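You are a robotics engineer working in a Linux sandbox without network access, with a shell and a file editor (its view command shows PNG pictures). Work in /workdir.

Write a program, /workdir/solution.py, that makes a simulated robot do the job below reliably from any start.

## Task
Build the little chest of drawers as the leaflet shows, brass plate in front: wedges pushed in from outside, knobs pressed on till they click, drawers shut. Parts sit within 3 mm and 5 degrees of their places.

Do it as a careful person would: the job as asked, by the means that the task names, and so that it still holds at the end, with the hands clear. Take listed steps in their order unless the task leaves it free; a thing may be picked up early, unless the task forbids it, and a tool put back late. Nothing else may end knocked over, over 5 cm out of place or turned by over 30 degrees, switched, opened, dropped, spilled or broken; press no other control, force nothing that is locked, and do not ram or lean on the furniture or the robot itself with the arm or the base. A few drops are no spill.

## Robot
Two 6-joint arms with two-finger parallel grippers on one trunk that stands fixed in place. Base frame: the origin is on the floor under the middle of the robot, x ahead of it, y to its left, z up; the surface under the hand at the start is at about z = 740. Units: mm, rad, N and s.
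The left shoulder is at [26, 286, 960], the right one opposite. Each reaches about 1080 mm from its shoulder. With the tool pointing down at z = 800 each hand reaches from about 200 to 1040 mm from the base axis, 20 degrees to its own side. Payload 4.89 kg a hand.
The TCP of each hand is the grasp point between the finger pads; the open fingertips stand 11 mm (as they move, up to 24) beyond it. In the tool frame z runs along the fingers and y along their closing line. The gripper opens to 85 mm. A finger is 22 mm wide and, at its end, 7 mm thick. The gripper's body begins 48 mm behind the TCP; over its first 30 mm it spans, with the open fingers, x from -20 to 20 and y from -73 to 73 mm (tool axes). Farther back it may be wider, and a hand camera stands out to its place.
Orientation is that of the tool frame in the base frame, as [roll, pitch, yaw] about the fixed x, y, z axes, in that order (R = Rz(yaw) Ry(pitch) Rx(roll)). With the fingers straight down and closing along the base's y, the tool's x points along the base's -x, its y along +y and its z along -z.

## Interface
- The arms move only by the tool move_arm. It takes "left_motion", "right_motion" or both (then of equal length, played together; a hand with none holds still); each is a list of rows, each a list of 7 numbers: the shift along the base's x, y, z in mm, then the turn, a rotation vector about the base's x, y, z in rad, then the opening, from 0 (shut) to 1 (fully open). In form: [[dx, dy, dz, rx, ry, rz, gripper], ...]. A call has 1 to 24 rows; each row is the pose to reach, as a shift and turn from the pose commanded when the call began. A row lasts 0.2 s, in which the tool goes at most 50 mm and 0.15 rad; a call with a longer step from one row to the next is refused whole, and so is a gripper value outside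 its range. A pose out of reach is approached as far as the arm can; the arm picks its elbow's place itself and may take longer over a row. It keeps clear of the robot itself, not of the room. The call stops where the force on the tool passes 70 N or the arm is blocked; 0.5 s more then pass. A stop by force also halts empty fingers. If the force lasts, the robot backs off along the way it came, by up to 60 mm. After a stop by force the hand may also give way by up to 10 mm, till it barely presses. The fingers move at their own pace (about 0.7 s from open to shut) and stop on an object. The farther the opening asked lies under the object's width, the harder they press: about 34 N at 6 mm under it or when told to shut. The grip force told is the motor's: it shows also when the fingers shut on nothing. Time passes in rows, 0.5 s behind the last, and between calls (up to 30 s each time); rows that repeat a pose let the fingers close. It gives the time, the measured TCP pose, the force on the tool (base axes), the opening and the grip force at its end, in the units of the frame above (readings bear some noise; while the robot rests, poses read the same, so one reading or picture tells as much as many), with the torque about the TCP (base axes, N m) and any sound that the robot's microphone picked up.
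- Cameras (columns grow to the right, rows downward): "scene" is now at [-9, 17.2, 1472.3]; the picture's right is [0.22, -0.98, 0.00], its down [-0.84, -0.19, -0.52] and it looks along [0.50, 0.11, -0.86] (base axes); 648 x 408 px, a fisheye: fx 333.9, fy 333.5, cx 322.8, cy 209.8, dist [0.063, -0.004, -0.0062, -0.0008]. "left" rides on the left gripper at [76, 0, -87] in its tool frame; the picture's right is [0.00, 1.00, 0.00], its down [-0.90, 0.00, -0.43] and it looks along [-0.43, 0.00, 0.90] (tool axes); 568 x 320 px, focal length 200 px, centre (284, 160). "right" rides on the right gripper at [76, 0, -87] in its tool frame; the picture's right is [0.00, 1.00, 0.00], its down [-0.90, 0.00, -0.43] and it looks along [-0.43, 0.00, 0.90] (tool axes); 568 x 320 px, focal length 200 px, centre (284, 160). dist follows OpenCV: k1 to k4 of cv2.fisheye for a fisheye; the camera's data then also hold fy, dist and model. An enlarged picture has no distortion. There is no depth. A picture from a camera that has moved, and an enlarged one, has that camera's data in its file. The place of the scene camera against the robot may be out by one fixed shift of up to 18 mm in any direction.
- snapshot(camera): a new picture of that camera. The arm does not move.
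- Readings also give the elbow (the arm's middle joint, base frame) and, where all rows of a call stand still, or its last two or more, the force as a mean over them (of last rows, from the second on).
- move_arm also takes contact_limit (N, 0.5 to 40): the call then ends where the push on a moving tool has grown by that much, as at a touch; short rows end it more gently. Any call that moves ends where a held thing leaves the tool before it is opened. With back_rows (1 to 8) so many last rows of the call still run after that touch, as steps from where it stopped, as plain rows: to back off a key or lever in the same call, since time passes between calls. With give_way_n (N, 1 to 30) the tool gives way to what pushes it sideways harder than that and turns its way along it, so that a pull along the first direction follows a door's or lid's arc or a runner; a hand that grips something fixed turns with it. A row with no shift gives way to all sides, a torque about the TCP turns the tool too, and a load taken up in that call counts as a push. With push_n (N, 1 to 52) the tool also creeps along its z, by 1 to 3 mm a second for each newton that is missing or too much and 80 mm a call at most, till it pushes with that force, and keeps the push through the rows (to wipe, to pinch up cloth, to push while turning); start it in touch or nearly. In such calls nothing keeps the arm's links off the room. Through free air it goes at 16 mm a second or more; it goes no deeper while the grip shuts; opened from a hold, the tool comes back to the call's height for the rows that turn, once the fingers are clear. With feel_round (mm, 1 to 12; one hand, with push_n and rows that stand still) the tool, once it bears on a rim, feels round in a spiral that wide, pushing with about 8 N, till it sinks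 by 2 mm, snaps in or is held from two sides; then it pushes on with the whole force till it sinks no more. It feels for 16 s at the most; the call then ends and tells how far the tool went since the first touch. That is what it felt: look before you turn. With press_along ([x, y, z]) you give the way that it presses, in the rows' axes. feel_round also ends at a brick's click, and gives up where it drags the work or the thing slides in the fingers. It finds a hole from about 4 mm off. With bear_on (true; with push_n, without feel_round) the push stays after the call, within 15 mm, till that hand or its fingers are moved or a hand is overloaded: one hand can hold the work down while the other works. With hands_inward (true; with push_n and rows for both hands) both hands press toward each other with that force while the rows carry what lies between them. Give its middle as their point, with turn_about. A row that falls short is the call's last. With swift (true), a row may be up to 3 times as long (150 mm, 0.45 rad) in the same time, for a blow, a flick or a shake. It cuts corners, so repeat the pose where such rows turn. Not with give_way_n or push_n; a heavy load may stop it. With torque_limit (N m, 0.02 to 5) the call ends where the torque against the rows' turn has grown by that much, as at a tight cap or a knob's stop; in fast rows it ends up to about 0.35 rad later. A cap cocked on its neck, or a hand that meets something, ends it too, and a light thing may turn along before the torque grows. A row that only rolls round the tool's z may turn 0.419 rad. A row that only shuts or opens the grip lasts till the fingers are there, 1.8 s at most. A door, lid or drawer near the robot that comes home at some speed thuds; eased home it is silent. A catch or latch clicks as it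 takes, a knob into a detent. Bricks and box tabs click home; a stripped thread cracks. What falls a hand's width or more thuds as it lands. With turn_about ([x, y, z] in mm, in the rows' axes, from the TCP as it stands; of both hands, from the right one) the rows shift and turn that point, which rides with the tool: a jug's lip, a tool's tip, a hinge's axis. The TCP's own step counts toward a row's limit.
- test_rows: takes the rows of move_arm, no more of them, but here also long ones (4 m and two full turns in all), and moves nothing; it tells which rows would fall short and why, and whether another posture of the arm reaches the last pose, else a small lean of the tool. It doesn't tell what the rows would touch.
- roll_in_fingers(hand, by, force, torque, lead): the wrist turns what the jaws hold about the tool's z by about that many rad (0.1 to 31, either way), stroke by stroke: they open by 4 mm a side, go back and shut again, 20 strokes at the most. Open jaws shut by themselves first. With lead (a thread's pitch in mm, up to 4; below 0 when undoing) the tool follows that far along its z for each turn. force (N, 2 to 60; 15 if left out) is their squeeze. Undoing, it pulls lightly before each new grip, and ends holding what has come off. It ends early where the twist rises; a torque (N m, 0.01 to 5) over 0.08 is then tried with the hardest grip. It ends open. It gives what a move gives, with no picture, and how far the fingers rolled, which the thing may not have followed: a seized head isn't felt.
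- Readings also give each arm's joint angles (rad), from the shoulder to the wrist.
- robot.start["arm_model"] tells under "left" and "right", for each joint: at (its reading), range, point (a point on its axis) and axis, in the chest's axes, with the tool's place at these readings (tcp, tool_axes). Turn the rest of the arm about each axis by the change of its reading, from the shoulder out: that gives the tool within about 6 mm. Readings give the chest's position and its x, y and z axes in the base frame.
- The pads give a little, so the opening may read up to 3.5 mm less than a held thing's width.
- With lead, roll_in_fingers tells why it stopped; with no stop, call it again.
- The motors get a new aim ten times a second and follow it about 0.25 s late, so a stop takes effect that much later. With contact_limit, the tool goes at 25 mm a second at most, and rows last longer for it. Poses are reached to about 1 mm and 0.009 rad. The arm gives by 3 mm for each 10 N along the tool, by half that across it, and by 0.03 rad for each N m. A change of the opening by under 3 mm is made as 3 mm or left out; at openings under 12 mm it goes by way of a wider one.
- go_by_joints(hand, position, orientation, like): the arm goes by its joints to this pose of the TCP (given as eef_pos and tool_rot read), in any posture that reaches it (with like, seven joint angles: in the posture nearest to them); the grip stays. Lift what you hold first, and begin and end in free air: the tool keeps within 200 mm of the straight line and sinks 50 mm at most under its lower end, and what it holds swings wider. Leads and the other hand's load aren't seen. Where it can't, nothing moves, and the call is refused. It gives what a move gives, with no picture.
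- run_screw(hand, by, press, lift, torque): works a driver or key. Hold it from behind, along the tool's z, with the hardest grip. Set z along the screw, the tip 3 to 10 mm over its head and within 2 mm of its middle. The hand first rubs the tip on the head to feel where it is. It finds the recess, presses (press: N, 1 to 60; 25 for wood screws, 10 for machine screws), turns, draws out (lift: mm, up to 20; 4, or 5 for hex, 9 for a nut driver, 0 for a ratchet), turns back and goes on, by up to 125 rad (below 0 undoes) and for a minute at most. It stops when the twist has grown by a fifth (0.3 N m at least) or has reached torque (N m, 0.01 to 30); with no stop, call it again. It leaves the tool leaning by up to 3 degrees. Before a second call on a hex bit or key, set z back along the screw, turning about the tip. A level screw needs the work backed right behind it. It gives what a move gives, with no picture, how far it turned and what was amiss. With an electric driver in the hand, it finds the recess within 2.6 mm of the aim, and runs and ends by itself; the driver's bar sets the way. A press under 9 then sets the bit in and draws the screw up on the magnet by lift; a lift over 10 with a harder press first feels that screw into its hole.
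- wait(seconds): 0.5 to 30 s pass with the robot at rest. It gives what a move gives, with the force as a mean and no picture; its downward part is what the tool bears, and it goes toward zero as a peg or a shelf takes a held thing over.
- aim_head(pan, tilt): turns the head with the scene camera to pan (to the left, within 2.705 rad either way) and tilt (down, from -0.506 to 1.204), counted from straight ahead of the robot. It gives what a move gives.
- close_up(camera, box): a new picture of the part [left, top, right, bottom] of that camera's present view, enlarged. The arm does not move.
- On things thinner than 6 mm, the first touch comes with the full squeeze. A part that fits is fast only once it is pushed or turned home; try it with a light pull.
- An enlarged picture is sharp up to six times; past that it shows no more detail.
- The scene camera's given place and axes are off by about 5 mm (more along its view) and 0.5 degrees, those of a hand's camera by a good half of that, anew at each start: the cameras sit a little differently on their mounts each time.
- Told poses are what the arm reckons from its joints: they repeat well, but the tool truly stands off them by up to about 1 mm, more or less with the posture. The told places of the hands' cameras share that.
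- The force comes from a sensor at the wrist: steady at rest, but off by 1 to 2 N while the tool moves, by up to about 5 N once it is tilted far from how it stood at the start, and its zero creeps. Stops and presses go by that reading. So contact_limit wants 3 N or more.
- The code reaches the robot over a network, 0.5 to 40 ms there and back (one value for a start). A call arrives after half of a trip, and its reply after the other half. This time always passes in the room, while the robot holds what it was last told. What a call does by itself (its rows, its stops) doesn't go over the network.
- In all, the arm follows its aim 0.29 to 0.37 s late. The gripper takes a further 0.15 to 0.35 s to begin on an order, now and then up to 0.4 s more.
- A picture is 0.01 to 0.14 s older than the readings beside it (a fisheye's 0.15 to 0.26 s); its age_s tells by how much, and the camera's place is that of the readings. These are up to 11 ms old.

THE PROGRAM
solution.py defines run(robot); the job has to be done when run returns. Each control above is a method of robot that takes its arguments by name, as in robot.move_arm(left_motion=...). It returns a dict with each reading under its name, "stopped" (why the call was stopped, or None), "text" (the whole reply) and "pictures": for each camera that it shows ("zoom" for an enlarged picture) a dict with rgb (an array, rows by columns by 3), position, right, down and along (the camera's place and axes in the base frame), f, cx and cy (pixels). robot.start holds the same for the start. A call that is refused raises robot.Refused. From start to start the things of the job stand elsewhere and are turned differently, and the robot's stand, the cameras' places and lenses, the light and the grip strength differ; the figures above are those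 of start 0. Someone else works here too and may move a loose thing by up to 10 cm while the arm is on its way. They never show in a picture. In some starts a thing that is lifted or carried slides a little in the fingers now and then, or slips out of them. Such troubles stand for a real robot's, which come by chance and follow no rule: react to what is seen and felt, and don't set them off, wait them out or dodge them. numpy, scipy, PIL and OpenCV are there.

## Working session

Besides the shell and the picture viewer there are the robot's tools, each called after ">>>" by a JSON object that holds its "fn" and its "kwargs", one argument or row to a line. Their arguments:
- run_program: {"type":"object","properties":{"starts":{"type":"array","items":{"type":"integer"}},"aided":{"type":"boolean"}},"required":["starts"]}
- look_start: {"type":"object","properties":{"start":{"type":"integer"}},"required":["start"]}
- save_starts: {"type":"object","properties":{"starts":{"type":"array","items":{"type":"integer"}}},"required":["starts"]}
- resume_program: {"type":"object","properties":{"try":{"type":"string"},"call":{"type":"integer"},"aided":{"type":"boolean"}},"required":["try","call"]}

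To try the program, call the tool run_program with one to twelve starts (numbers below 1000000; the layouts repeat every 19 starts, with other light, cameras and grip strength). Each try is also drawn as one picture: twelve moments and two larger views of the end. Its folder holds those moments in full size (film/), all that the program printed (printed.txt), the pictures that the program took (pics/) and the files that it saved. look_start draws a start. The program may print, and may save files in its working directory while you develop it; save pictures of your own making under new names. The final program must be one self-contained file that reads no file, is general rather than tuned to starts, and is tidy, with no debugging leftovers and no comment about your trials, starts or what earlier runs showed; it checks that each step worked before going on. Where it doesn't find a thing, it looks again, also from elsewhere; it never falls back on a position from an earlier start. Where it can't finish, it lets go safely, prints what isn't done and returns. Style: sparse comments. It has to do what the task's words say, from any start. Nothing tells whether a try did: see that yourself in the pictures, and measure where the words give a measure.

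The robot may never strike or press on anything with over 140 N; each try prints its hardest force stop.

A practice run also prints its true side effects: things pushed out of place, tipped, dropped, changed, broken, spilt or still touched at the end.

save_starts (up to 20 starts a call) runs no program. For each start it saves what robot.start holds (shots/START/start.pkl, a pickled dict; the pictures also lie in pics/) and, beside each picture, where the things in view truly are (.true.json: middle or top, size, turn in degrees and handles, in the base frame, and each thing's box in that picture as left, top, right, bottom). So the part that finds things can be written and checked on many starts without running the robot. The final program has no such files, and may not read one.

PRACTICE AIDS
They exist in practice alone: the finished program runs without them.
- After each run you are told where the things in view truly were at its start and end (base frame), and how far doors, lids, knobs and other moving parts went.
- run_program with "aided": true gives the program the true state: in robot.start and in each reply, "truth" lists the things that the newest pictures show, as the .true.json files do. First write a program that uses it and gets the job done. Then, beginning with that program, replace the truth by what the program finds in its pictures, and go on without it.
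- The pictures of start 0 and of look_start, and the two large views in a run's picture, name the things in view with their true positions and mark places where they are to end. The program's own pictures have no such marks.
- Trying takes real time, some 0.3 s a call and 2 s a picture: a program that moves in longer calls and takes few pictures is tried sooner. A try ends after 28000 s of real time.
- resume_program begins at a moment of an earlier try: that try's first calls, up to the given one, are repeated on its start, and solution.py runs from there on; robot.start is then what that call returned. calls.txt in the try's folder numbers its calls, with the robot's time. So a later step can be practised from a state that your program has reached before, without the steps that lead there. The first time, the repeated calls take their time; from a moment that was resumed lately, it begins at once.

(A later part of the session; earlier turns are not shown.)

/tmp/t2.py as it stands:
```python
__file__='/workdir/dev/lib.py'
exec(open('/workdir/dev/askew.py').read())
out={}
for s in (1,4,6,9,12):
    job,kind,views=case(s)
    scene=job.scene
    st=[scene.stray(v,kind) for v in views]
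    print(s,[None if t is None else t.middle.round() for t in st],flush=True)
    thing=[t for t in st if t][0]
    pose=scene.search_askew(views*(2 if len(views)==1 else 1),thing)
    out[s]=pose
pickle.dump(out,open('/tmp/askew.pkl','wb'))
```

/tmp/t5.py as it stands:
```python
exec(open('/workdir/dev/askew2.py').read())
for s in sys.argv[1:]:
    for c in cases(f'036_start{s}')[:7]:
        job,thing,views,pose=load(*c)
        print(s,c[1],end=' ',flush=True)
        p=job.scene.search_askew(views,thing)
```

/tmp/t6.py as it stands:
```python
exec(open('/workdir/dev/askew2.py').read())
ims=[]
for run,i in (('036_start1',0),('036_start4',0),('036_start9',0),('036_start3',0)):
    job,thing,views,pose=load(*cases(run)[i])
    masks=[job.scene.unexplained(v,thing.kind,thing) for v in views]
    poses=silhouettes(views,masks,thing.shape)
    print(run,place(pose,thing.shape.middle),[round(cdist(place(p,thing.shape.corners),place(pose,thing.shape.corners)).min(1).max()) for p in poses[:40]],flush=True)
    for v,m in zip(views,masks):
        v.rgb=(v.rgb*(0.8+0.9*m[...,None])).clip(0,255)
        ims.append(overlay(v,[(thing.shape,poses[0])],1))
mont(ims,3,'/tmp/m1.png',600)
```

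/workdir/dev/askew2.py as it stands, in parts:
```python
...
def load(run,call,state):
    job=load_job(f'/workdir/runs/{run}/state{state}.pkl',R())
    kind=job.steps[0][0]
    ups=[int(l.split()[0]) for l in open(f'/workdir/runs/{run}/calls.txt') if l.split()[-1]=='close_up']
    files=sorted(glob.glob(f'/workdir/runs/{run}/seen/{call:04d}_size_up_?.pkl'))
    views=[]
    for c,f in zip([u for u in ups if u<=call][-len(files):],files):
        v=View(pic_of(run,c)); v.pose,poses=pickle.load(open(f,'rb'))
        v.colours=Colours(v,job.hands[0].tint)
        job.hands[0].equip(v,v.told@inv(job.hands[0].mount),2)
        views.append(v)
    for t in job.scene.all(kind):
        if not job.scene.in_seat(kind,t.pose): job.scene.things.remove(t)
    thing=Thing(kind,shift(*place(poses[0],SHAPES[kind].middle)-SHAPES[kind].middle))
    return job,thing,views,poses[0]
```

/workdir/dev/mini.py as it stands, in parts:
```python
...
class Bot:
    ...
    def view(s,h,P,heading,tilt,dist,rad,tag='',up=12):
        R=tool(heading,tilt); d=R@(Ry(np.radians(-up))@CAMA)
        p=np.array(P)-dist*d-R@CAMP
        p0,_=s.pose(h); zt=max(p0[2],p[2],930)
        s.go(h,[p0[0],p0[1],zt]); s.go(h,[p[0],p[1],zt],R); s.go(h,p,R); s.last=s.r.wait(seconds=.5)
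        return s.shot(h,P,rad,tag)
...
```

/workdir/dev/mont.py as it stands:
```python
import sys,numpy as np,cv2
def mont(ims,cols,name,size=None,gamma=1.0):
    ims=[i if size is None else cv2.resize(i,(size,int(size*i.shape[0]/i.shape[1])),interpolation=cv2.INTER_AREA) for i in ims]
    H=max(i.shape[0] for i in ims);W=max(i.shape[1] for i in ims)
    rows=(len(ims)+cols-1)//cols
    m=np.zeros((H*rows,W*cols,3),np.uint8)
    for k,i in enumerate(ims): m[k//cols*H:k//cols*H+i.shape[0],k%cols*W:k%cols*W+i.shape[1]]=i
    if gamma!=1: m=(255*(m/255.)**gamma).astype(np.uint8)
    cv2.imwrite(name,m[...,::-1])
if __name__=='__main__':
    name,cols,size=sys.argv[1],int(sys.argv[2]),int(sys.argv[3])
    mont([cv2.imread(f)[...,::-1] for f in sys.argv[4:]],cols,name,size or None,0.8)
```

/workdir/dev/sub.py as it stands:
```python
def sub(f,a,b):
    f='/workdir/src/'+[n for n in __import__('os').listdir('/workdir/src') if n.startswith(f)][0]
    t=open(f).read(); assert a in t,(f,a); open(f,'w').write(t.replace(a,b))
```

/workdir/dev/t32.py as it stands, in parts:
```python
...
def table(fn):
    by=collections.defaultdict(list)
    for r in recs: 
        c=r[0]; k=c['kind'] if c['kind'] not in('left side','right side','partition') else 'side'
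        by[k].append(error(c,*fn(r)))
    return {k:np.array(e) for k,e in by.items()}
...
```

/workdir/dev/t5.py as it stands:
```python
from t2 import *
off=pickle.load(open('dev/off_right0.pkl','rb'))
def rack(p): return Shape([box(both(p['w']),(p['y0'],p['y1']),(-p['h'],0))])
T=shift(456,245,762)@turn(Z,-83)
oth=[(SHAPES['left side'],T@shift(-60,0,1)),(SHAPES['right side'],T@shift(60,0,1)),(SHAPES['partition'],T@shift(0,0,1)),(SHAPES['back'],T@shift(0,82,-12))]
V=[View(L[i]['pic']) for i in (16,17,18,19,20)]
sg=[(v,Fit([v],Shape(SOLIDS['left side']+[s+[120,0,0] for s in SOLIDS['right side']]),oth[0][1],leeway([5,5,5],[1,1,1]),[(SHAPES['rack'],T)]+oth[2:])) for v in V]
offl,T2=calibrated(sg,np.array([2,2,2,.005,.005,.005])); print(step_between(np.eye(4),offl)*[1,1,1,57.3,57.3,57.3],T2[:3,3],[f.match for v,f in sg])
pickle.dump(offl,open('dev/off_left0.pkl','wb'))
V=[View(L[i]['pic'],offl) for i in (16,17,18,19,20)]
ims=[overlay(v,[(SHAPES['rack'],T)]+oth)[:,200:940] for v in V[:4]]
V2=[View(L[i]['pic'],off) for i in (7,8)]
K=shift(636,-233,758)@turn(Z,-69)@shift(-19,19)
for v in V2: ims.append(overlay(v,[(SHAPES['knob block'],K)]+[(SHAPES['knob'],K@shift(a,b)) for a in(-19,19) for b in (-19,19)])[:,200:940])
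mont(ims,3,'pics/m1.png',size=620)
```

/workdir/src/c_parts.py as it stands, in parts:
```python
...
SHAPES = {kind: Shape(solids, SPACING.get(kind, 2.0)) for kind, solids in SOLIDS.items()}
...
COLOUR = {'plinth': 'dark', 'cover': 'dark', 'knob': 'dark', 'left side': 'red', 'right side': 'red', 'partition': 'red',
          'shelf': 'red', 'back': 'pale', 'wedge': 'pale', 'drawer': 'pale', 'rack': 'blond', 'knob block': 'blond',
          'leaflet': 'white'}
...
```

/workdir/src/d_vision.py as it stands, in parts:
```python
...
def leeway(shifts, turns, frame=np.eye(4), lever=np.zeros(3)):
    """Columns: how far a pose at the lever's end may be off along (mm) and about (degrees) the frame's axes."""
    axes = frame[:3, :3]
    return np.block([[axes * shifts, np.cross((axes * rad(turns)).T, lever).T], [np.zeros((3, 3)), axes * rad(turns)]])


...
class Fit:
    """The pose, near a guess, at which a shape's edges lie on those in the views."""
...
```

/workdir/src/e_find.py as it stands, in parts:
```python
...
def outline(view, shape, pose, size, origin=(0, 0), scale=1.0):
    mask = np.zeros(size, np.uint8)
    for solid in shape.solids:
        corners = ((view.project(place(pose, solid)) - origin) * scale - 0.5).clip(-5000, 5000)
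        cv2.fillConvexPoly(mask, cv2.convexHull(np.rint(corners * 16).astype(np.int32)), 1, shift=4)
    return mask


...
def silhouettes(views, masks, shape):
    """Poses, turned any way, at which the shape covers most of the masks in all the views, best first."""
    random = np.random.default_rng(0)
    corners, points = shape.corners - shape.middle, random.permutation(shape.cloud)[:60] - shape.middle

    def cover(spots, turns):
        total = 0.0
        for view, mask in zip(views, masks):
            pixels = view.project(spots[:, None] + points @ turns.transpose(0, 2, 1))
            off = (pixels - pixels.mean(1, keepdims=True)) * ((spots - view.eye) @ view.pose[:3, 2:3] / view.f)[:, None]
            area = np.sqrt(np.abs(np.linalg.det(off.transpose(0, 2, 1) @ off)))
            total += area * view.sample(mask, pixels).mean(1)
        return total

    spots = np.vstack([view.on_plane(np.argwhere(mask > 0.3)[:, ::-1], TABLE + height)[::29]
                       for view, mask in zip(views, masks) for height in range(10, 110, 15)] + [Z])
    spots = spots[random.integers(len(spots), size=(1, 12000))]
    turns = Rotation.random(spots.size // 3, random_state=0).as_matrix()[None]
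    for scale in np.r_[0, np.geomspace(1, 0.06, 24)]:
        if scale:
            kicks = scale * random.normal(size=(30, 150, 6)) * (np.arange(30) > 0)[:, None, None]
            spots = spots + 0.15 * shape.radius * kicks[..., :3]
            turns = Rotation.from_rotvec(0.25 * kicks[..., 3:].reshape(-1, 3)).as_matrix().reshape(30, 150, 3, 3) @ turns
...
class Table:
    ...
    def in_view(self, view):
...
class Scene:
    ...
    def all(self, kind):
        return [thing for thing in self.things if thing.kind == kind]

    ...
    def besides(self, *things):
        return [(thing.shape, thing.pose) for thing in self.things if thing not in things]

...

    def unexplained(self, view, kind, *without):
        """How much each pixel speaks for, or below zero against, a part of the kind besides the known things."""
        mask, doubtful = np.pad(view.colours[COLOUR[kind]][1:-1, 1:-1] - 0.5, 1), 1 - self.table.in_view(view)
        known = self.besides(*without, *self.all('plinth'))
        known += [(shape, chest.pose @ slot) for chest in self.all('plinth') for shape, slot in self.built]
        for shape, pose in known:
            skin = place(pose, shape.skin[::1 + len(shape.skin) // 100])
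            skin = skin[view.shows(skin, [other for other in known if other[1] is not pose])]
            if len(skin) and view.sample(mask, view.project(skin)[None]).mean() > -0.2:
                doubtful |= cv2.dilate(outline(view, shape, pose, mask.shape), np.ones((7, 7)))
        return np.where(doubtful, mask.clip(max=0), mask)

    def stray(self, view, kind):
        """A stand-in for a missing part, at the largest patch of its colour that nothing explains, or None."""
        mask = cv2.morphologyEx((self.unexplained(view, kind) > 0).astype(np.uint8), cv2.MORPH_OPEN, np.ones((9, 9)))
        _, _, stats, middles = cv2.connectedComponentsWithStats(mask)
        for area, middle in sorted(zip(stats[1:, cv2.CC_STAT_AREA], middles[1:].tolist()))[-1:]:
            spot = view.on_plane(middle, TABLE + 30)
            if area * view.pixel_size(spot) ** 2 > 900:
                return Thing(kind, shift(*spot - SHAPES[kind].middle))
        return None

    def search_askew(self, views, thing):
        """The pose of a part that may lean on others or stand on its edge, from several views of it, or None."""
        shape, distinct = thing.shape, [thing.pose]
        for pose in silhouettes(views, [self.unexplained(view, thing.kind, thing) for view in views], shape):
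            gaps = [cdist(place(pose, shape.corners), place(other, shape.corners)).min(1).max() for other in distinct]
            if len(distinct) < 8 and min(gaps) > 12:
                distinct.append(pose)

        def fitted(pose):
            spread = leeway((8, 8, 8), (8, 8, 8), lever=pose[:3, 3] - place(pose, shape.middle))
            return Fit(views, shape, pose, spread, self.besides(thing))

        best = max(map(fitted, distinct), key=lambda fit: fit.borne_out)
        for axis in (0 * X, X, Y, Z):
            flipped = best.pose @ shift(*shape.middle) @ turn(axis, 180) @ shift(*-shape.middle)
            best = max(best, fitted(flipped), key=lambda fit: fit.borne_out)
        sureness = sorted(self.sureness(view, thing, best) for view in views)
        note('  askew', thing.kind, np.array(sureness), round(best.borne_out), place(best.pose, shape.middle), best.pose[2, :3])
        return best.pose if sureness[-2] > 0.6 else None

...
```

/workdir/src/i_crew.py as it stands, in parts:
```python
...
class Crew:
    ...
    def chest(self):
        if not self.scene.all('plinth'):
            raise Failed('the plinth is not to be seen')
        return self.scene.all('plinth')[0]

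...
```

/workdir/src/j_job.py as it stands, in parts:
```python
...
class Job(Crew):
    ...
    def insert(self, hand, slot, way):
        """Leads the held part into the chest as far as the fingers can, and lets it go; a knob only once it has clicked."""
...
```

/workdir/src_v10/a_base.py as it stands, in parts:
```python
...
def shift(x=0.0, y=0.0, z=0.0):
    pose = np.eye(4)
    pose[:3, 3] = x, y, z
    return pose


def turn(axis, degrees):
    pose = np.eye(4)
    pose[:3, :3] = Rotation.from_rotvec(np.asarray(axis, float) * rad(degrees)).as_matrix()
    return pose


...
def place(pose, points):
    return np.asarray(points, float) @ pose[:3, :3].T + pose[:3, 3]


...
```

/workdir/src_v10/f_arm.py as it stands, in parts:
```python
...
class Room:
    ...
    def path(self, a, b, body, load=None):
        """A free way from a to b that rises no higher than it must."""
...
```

View /tmp/m1.png

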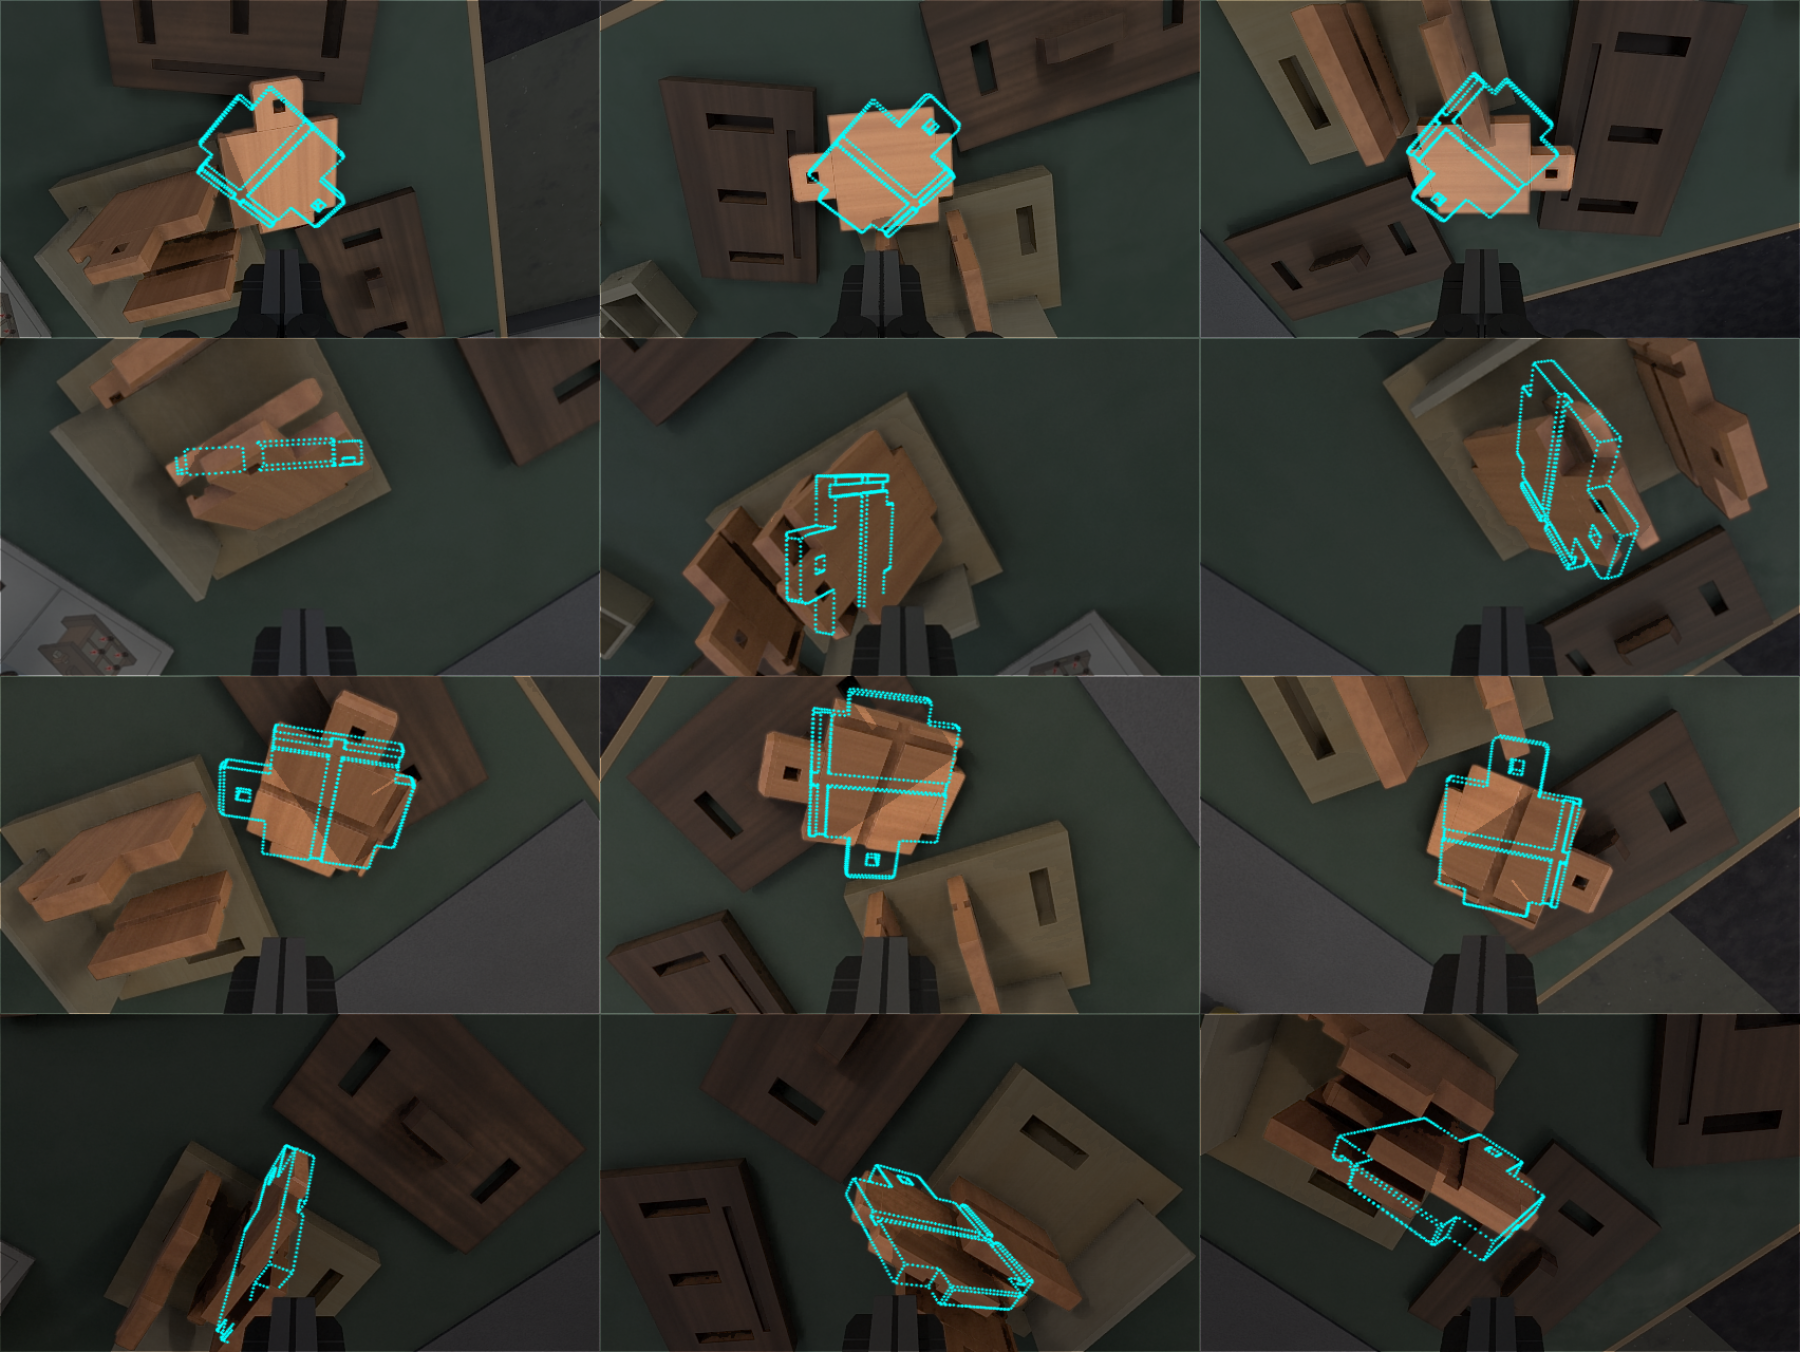

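```bash
cd /workdir && python3 - <<'EOF'
import sys,re
sys.path.insert(0,'dev')
from sub import sub
t=open('src/e_find.py').read()
a=t.index('    def unexplained(self'); b=t.index('    def stray')
t=t[:a]+'''    def unexplained(self, view, kind, *without):
        """How much each pixel speaks for, or below zero against, a part of the kind besides the known things."""
        mask, doubtful = np.pad(view.colours[COLOUR[kind]][1:-1, 1:-1].clip(max=0.6) - 0.3, 1), 1 - self.table.in_view(view)
        colours = ('pale', 'blond', 'white') if COLOUR[kind] == 'pale' else (COLOUR[kind],)
        alike = [SHAPES[other] for other in COLOUR if COLOUR[other] in colours]
        built = [(shape, chest.pose @ slot) for chest in self.all('plinth') for shape, slot in self.built]
        for shape, pose in self.besides(*without) + built:
            if shape in alike:
                doubtful |= cv2.dilate(outline(view, shape, pose, mask.shape), np.ones((7, 7)))
        return np.where(doubtful, mask.clip(max=0), mask)

'''+t[b:]
open('src/e_find.py','w').write(t)
sub('e_','random.permutation(shape.cloud)[:60]','shape.skin[::1 + len(shape.skin) // 120]')
sub('e_','mask > 0.3)[:, ::-1]','mask > 0.1)[:, ::-1]')
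sub('e_','''            spread = leeway((8, 8, 8), (8, 8, 8), lever=pose[:3, 3] - place(pose, shape.middle))
            return Fit(views, shape, pose, spread, self.besides(thing))
''','''            spread = leeway((8, 8, 8), (8, 8, 8), lever=pose[:3, 3] - place(pose, shape.middle))
            return [Fit(views, shape, pose, share * spread, self.besides(thing)) for share in (1, 0.3)]
''')
sub('e_','''best = max(map(fitted, distinct), key''','''best = max((fit for pose in distinct for fit in fitted(pose)), key''')
sub('e_','''max(best, fitted(flipped), key''','''max(best, *fitted(flipped), key''')
EOF
(python3 /tmp/t5.py 1 4 6 18 > /tmp/a.txt &  python3 /tmp/t5.py 9 12 3 > /tmp/b.txt; wait) ; cat /tmp/a.txt /tmp/b.txt; python3 /tmp/t6.py | cat
```

```text
1 126   askew left side [0.84 0.84 0.84] 413 [776.7  269.45 764.07] [-0.95  0.28  0.1 ]
1 225   askew partition [0.78 0.78 0.78] 267 [740.82 208.   805.39] [-0. -0.  1.]
1 235   askew partition [0.85 0.85 0.85] 263 [740.62 208.   805.06] [ 0. -0.  1.]
4 128   askew left side [0.17 0.17 0.17] -107 [820.9  179.82 799.71] [-0.29 -0.12  0.95]
4 195   askew right side [0.7 0.7 0.7] 321 [686.58 170.98 803.55] [-0.  0.  1.]
4 205   askew right side [0.69 0.69 0.69] 331 [686.37 171.25 804.26] [-0. -0.  1.]
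6 103   askew left side [0.42 0.42 0.42] 21 [895.9  145.42 807.11] [-0.  0. -1.]
6 113   askew left side [0.55 0.55 0.55] 148 [896.12 145.46 825.71] [0. 0. 1.]
6 180   askew right side [0.7 0.7 0.7] 459 [811.05 -34.85 763.07] [-0.95 -0.26 -0.17]
6 190   askew right side [0.71 0.71 0.71] 478 [811.11 -34.65 763.23] [-0.95 -0.26 -0.17]
6 273   askew partition [0.72 0.72 0.72] 275 [838.23  17.63 766.42] [ 0.94 -0.13 -0.31]
6 296   askew partition [0.74 0.74 0.74] 311 [838.29  17.6  765.94] [-0.94  0.13 -0.31]
6 320   askew partition [0.73 0.73 0.73] 302 [838.36  17.73 766.79] [-0.94  0.14 -0.31]
18 125   askew right side [0.73 0.73 0.73] 499 [426.26   6.57 745.52] [-1.   -0.01 -0.  ]
18 202   askew partition [0.82 0.82 0.82] 244 [422.67 169.69 787.1 ] [ 0. -0.  1.]
18 212   askew partition [0.77 0.77 0.77] 283 [422.62 169.62 786.39] [-0.  0.  1.]
9 102   askew left side [0.73 0.73 0.73] 515 [823.39 431.37 768.7 ] [0.94 0.15 0.31]
9 120   askew left side [0.74 0.74 0.74] 521 [823.48 431.44 768.57] [0.94 0.15 0.31]
9 237   askew partition [0.76 0.76 0.76] 307 [854.98 311.3  768.3 ] [1. 0. 0.]
9 273   askew partition [0.77 0.77 0.77] 318 [855.02 312.07 768.37] [ 1. -0. -0.]
12 101   askew left side [0.71 0.71 0.71] 267 [936.42 145.42 826.17] [-0. -0.  1.]
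12 110   askew left side [0.71 0.71 0.71] 373 [936.63 145.41 825.74] [ 0. -0.  1.]
12 179   askew right side [0.74 0.74 0.74] 501 [690.35  86.34 765.35] [-0.91 -0.42  0.01]
12 189   askew right side [0.74 0.74 0.74] 513 [690.43  86.52 765.37] [-0.91 -0.42  0.01]
12 254   askew partition [0.73 0.73 0.73] 319 [785.51 211.45 754.45] [ 0.99 -0.   -0.15]
12 274   askew partition [0.76 0.76 0.76] 345 [785.38 211.66 754.66] [ 0.99 -0.   -0.15]
12 295   askew partition [0.75 0.75 0.75] 339 [785.69 211.68 753.98] [ 0.99 -0.   -0.15]
3 97   askew left side [0.69 0.69 0.69] 339 [855.84 288.33 808.34] [ 0. -1. -0.]
3 118   askew left side [0.71 0.71 0.71] 324 [855.97 288.26 808.13] [-0. -1. -0.]
3 137   askew left side [0.74 0.74 0.74] 334 [856.23 288.31 808.45] [-0. -1. -0.]
3 160   askew left side [0.68 0.68 0.68] 314 [856.07 288.31 808.24] [ 0. -1. -0.]
3 181   askew left side [0.7 0.7 0.7] 293 [855.79 288.29 808.48] [-0. -1.  0.]
3 201   askew left side [0.7 0.7 0.7] 236 [856.13 288.25 808.07] [ 0. -1.  0.]
3 225   askew left side [0.44 0.44 0.44] 40 [842.35 296.27 802.09] [-0.03  0.07 -1.  ]
036_start1 [776.71 269.43 764.07] [8, 8, 12, 11, 7, 12, 12, 7, 14, 14, 11, 12, 6, 11, 11, 11, 16, 4, 13, 9, 11, 4, 12, 14, 18, 16, 6, 18, 28, 13, 13, 14, 14, 13, 13, 13, 13, 13, 13, 14]
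036_start4 [830.1  184.85 810.59] [56, 59, 54, 59, 61, 54, 51, 64, 198, 208, 206, 215, 864, 830, 865, 867, 862, 862, 861, 867, 861, 862, 852, 851, 824, 855, 216, 217, 234, 213, 872, 861, 196, 210, 196, 240, 208, 226, 193, 224]
036_start9 [841.77 405.91 770.  ] [79, 79, 79, 79, 79, 79, 79, 79, 79, 78, 78, 79, 79, 79, 79, 79, 79, 80, 78, 78, 79, 80, 79, 80, 79, 78, 79, 80, 78, 79, 79, 78, 78, 78, 79, 79, 79, 78, 77, 77]
036_start3 [825.64 320.39 770.  ] [61, 68, 68, 89, 64, 62, 65, 87, 68, 63, 88, 71, 71, 63, 70, 64, 88, 72, 71, 85, 73, 69, 57, 89, 68, 62, 71, 68, 77, 89, 69, 67, 90, 70, 89, 55, 82, 88, 73, 78]
```

View /tmp/m1.png

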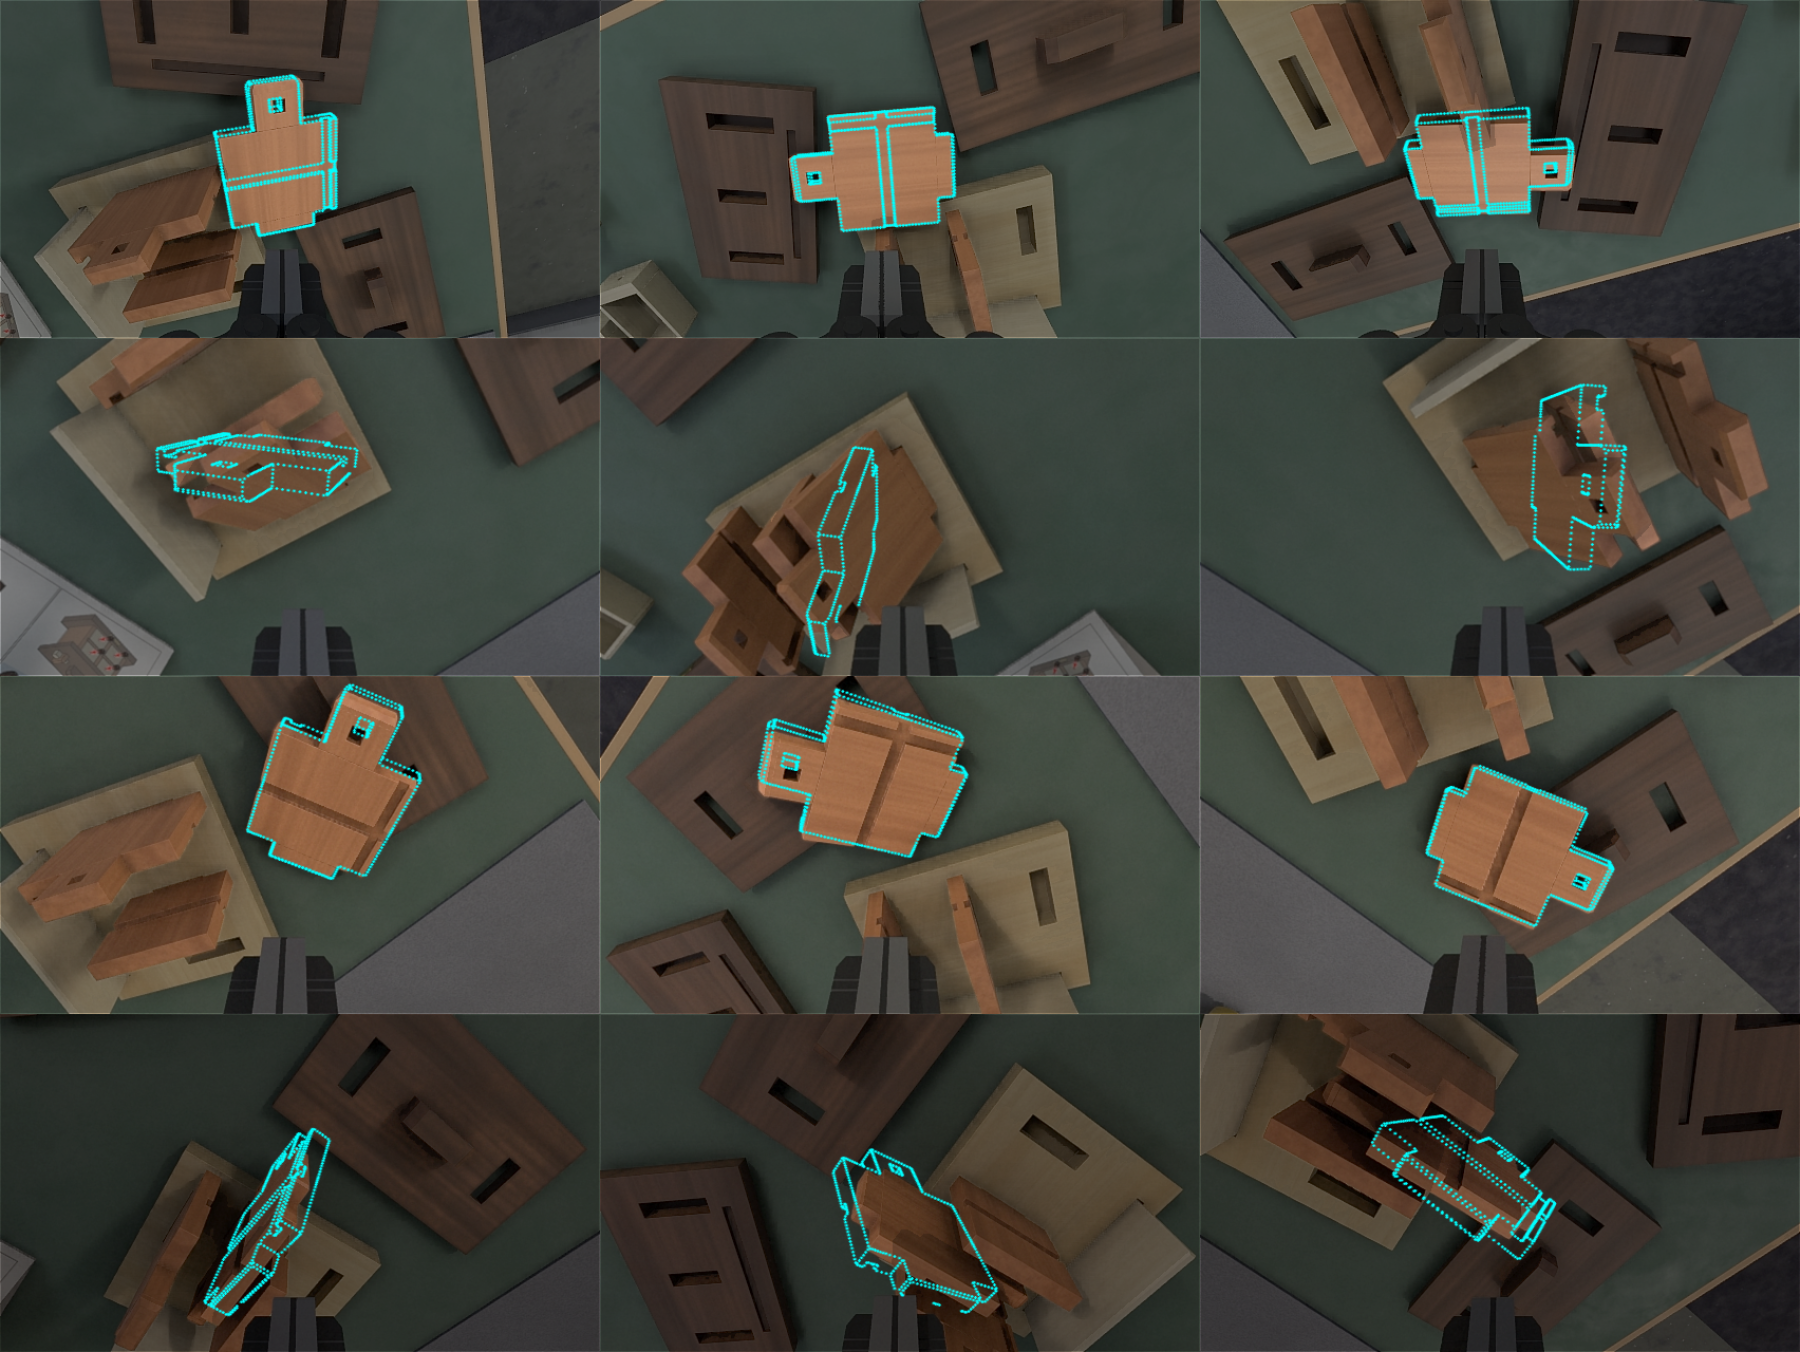

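```bash
cd /workdir && python3 - <<'EOF'
import sys,re
sys.path.insert(0,'dev')
from sub import sub
sub('e_','''        shape, distinct = thing.shape, [thing.pose]
''','''        shape, centre, distinct = thing.shape, thing.shape.skin.mean(0), [thing.pose]
''')
sub('e_','''lever=pose[:3, 3] - place(pose, shape.middle))''','''lever=pose[:3, 3] - place(pose, centre))''')
sub('e_','''        for axis in (0 * X, X, Y, Z):
            flipped = best.pose @ shift(*shape.middle) @ turn(axis, 180) @ shift(*-shape.middle)
''','''        for axis in (X, Y, Z) * 2:
            flipped = best.pose @ shift(*centre) @ turn(axis, 180) @ shift(*-centre)
''')
EOF
sed -i 's/if not job.scene.in_seat(kind,t.pose): job/job/' dev/askew2.py
time (python3 /tmp/t5.py 1 4 6 18 > /tmp/a.txt &  python3 /tmp/t5.py 9 12 3 > /tmp/b.txt; wait) ; cat /tmp/a.txt /tmp/b.txt; ls runs/036_start{6,12}/seen | grep size_up_0.jpg | tr '\n' ' '
```

```text
1 126   askew left side [0.84 0.84 0.84] 413 [776.7  269.45 764.07] [-0.95  0.28  0.1 ]
1 225   askew partition [0.78 0.78 0.78] 268 [740.83 208.   805.39] [-0. -0.  1.]
1 235   askew partition [0.85 0.85 0.85] 262 [740.62 208.   805.06] [ 0. -0.  1.]
4 128   askew left side [0.18 0.18 0.18] -120 [839.42 187.54 779.4 ] [-0.7   0.45 -0.56]
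4 195   askew right side [0.7 0.7 0.7] 322 [686.58 170.98 803.56] [-0.  0.  1.]
4 205   askew right side [0.69 0.69 0.69] 331 [686.37 171.25 804.25] [-0. -0.  1.]
6 103   askew left side [0.68 0.68 0.68] 298 [895.9  145.36 826.19] [-0. -0.  1.]
6 113   askew left side [0.65 0.65 0.65] 258 [896.09 145.41 825.63] [-0. -0.  1.]
6 180   askew right side [0.7 0.7 0.7] 458 [811.05 -34.84 763.03] [-0.95 -0.26 -0.17]
6 190   askew right side [0.71 0.71 0.71] 477 [811.11 -34.64 763.23] [-0.95 -0.26 -0.17]
6 273   askew partition [0.72 0.72 0.72] 275 [838.24  17.65 766.44] [ 0.94 -0.13 -0.31]
6 296   askew partition [0.74 0.74 0.74] 312 [838.3   17.61 765.95] [ 0.94 -0.13 -0.31]
6 320   askew partition [0.73 0.73 0.73] 302 [838.36  17.73 766.79] [ 0.94 -0.14 -0.31]
18 125   askew right side [0.73 0.73 0.73] 499 [426.26   6.57 745.52] [-1.   -0.01 -0.  ]
18 202   askew partition [0.82 0.82 0.82] 244 [422.67 169.69 787.1 ] [ 0. -0.  1.]
18 212   askew partition [0.77 0.77 0.77] 282 [422.63 169.62 786.39] [-0.  0.  1.]
9 102   askew left side [0.73 0.73 0.73] 515 [823.39 431.37 768.7 ] [0.94 0.15 0.31]
9 120   askew left side [0.74 0.74 0.74] 520 [823.48 431.44 768.57] [0.94 0.15 0.31]
9 237   askew partition [0.76 0.76 0.76] 307 [854.98 311.31 768.31] [-1. -0.  0.]
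9 273   askew partition [0.77 0.77 0.77] 318 [855.02 312.06 768.37] [ 1. -0. -0.]
12 101   askew left side [0.71 0.71 0.71] 267 [936.41 145.43 826.19] [-0. -0.  1.]
12 110   askew left side [0.64 0.64 0.64] 247 [936.65 145.42 825.86] [0. 0. 1.]
12 179   askew right side [0.74 0.74 0.74] 500 [690.35  86.34 765.34] [-0.91 -0.42  0.01]
12 189   askew right side [0.74 0.74 0.74] 513 [690.43  86.52 765.37] [-0.91 -0.42  0.01]
12 254   askew partition [0.73 0.73 0.73] 320 [785.51 211.45 754.45] [ 0.99 -0.   -0.15]
12 274   askew partition [0.76 0.76 0.76] 345 [785.38 211.66 754.66] [ 0.99 -0.   -0.15]
12 295   askew partition [0.75 0.75 0.75] 339 [785.69 211.68 753.98] [ 0.99 -0.   -0.15]
3 97   askew left side [0.69 0.69 0.69] 338 [855.84 288.33 808.34] [ 0. -1. -0.]
3 118   askew left side [0.71 0.71 0.71] 323 [855.93 288.29 808.13] [-0. -1. -0.]
3 137   askew left side [0.74 0.74 0.74] 334 [856.23 288.31 808.46] [-0. -1. -0.]
3 160   askew left side [0.68 0.68 0.68] 314 [856.07 288.31 808.24] [ 0. -1. -0.]
3 181   askew left side [0.7 0.7 0.7] 293 [855.77 288.29 808.49] [-0. -1.  0.]
3 201   askew left side [0.7 0.7 0.7] 231 [856.09 288.26 808.05] [ 0. -1.  0.]
3 225   askew left side [0.44 0.44 0.44] 42 [843.43 295.35 800.08] [-0.03  0.14 -0.99]
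0101_size_up_0.jpg 0110_size_up_0.jpg 0179_size_up_0.jpg 0189_size_up_0.jpg 0254_size_up_0.jpg 0274_size_up_0.jpg 0295_size_up_0.jpg 0316_size_up_0.jpg 0337_size_up_0.jpg 0359_size_up_0.jpg 0381_size_up_0.jpg 0103_size_up_0.jpg 0113_size_up_0.jpg 0180_size_up_0.jpg 0190_size_up_0.jpg 0273_size_up_0.jpg 0296_size_up_0.jpg 0320_size_up_0.jpg 0344_size_up_0.jpg 0368_size_up_0.jpg 0391_size_up_0.jpg 0415_size_up_0.jpg 
real	3m36.531s
user	6m26.067s
sys	0m31.573s
```

```bash
cd /workdir && python3 dev/mont.py /tmp/m1.png 3 600 runs/036_start6/seen/0273_size_up_?.jpg runs/036_start12/seen/0254_size_up_?.jpg runs/036_start9/seen/0237_size_up_?.jpg; sed -n '/DROP partition/,$p' runs/036_start9/log.txt | grep -v TRUE | cut -c1-160 | head -40
```

```text
DROP partition row 1 from [862. 304. 796.]
SETBACK at call 213 Failed the partition slipped out of the left hand | dropping_travel:2466 < insert:2207 < mount:2348 < stopping_mount:2470
missing {'partition': 1} gone []
  in chest partition [0.04 0.06]
  askew partition [0.76 0.76 0.76] 307 [854.98 311.3  768.28] [-1. -0.  0.]
== call 237 clock 412.5 real 561 cpu 61: partition
  rearrange partition inf inf None
  rearrange partition inf 9.27 13.92
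take partition left 13.92 [888.45 319.67 768.18]
  inspect partition [0.78] 256 [ 0.1  -0.5   0.08  0.01 -0.04 -0.03]
  at grasp [-0.1   0.61 -0.36] [-0.6  0.6  0.6]
  width 80.5 [-0.3  0.3  0.8]
  STOPPED 248 stopped in row 5 (left hand): the held thing left the tool; the commanded pose is now the measured one
SETBACK at call 248 Failed the partition slipped out of the left hand | follow:1358 < glide:1366 < take:1959 < bring:1985 < rearrange:2059 < ease:2084 < <genexp
missing {'partition': 1} gone []
  in chest partition [0.05 0.04]
  askew partition [0.77 0.77 0.77] 319 [855.03 312.05 768.33] [ 1. -0. -0.]
== call 273 clock 478.5 real 687 cpu 78: partition
  rearrange partition inf inf None
  rearrange partition inf 9.26 13.91
take partition left 13.91 [888.61 319.97 768.35]
  inspect partition [0.78] 256 [ 0.37 -0.51  0.13  0.04  0.01 -0.18]
  at grasp [-0.23  0.41  0.51] [-1.2  0.1  0.4]
  width 80.5 [-1.1  0.   0.4]
   feel [-0.38 -0.07  2.84] [ 0.  -0.3  1. ]
  down 0.98 [ 0.  -0.3  1. ]
  inspect partition [0.86] 256 [-0.53  0.72  0.88  0.03 -0.02 -0.04]
  rearrange partition 8.22 9.26 13.51
take partition left 9.22 [736.72  50.6  746.88]
  inspect partition [0.84] 254 [-0.28 -2.52 -0.03  0.07 -0.    0.06]
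  at grasp [ 0.32 -0.18 -0.85] [ 2.6  1.2 -2.6]
  width 80.5 [ 2.4  1.  -2.3]
  watch 23 [-1.02 -0.98 -0.9 ]
   fit plinth [0.68 0.76] [0.68 0.76] [0.68 0.76]
   fit partition [0.86 0.79] [0.86 0.79] [0.86 0.8 ]
  measure [ 0.6 -0.9 -0.9 -0.   0.  -0.1] [0.6 0.  0.1] [ 1.  -0.1  0.2]
   feel [0.08 0.04 0.84] [-2.4  0.2  5.5]
  entered 0 True 0.0 [-0.01  0.09  0.84] [-2.4  0.2  5.5]
   fit plinth [0.69 0.76] [0.69 0.76] [0.69 0.76]
   fit partition [0.75 0.85] [0.76 0.85] [0.75 0.85]
```

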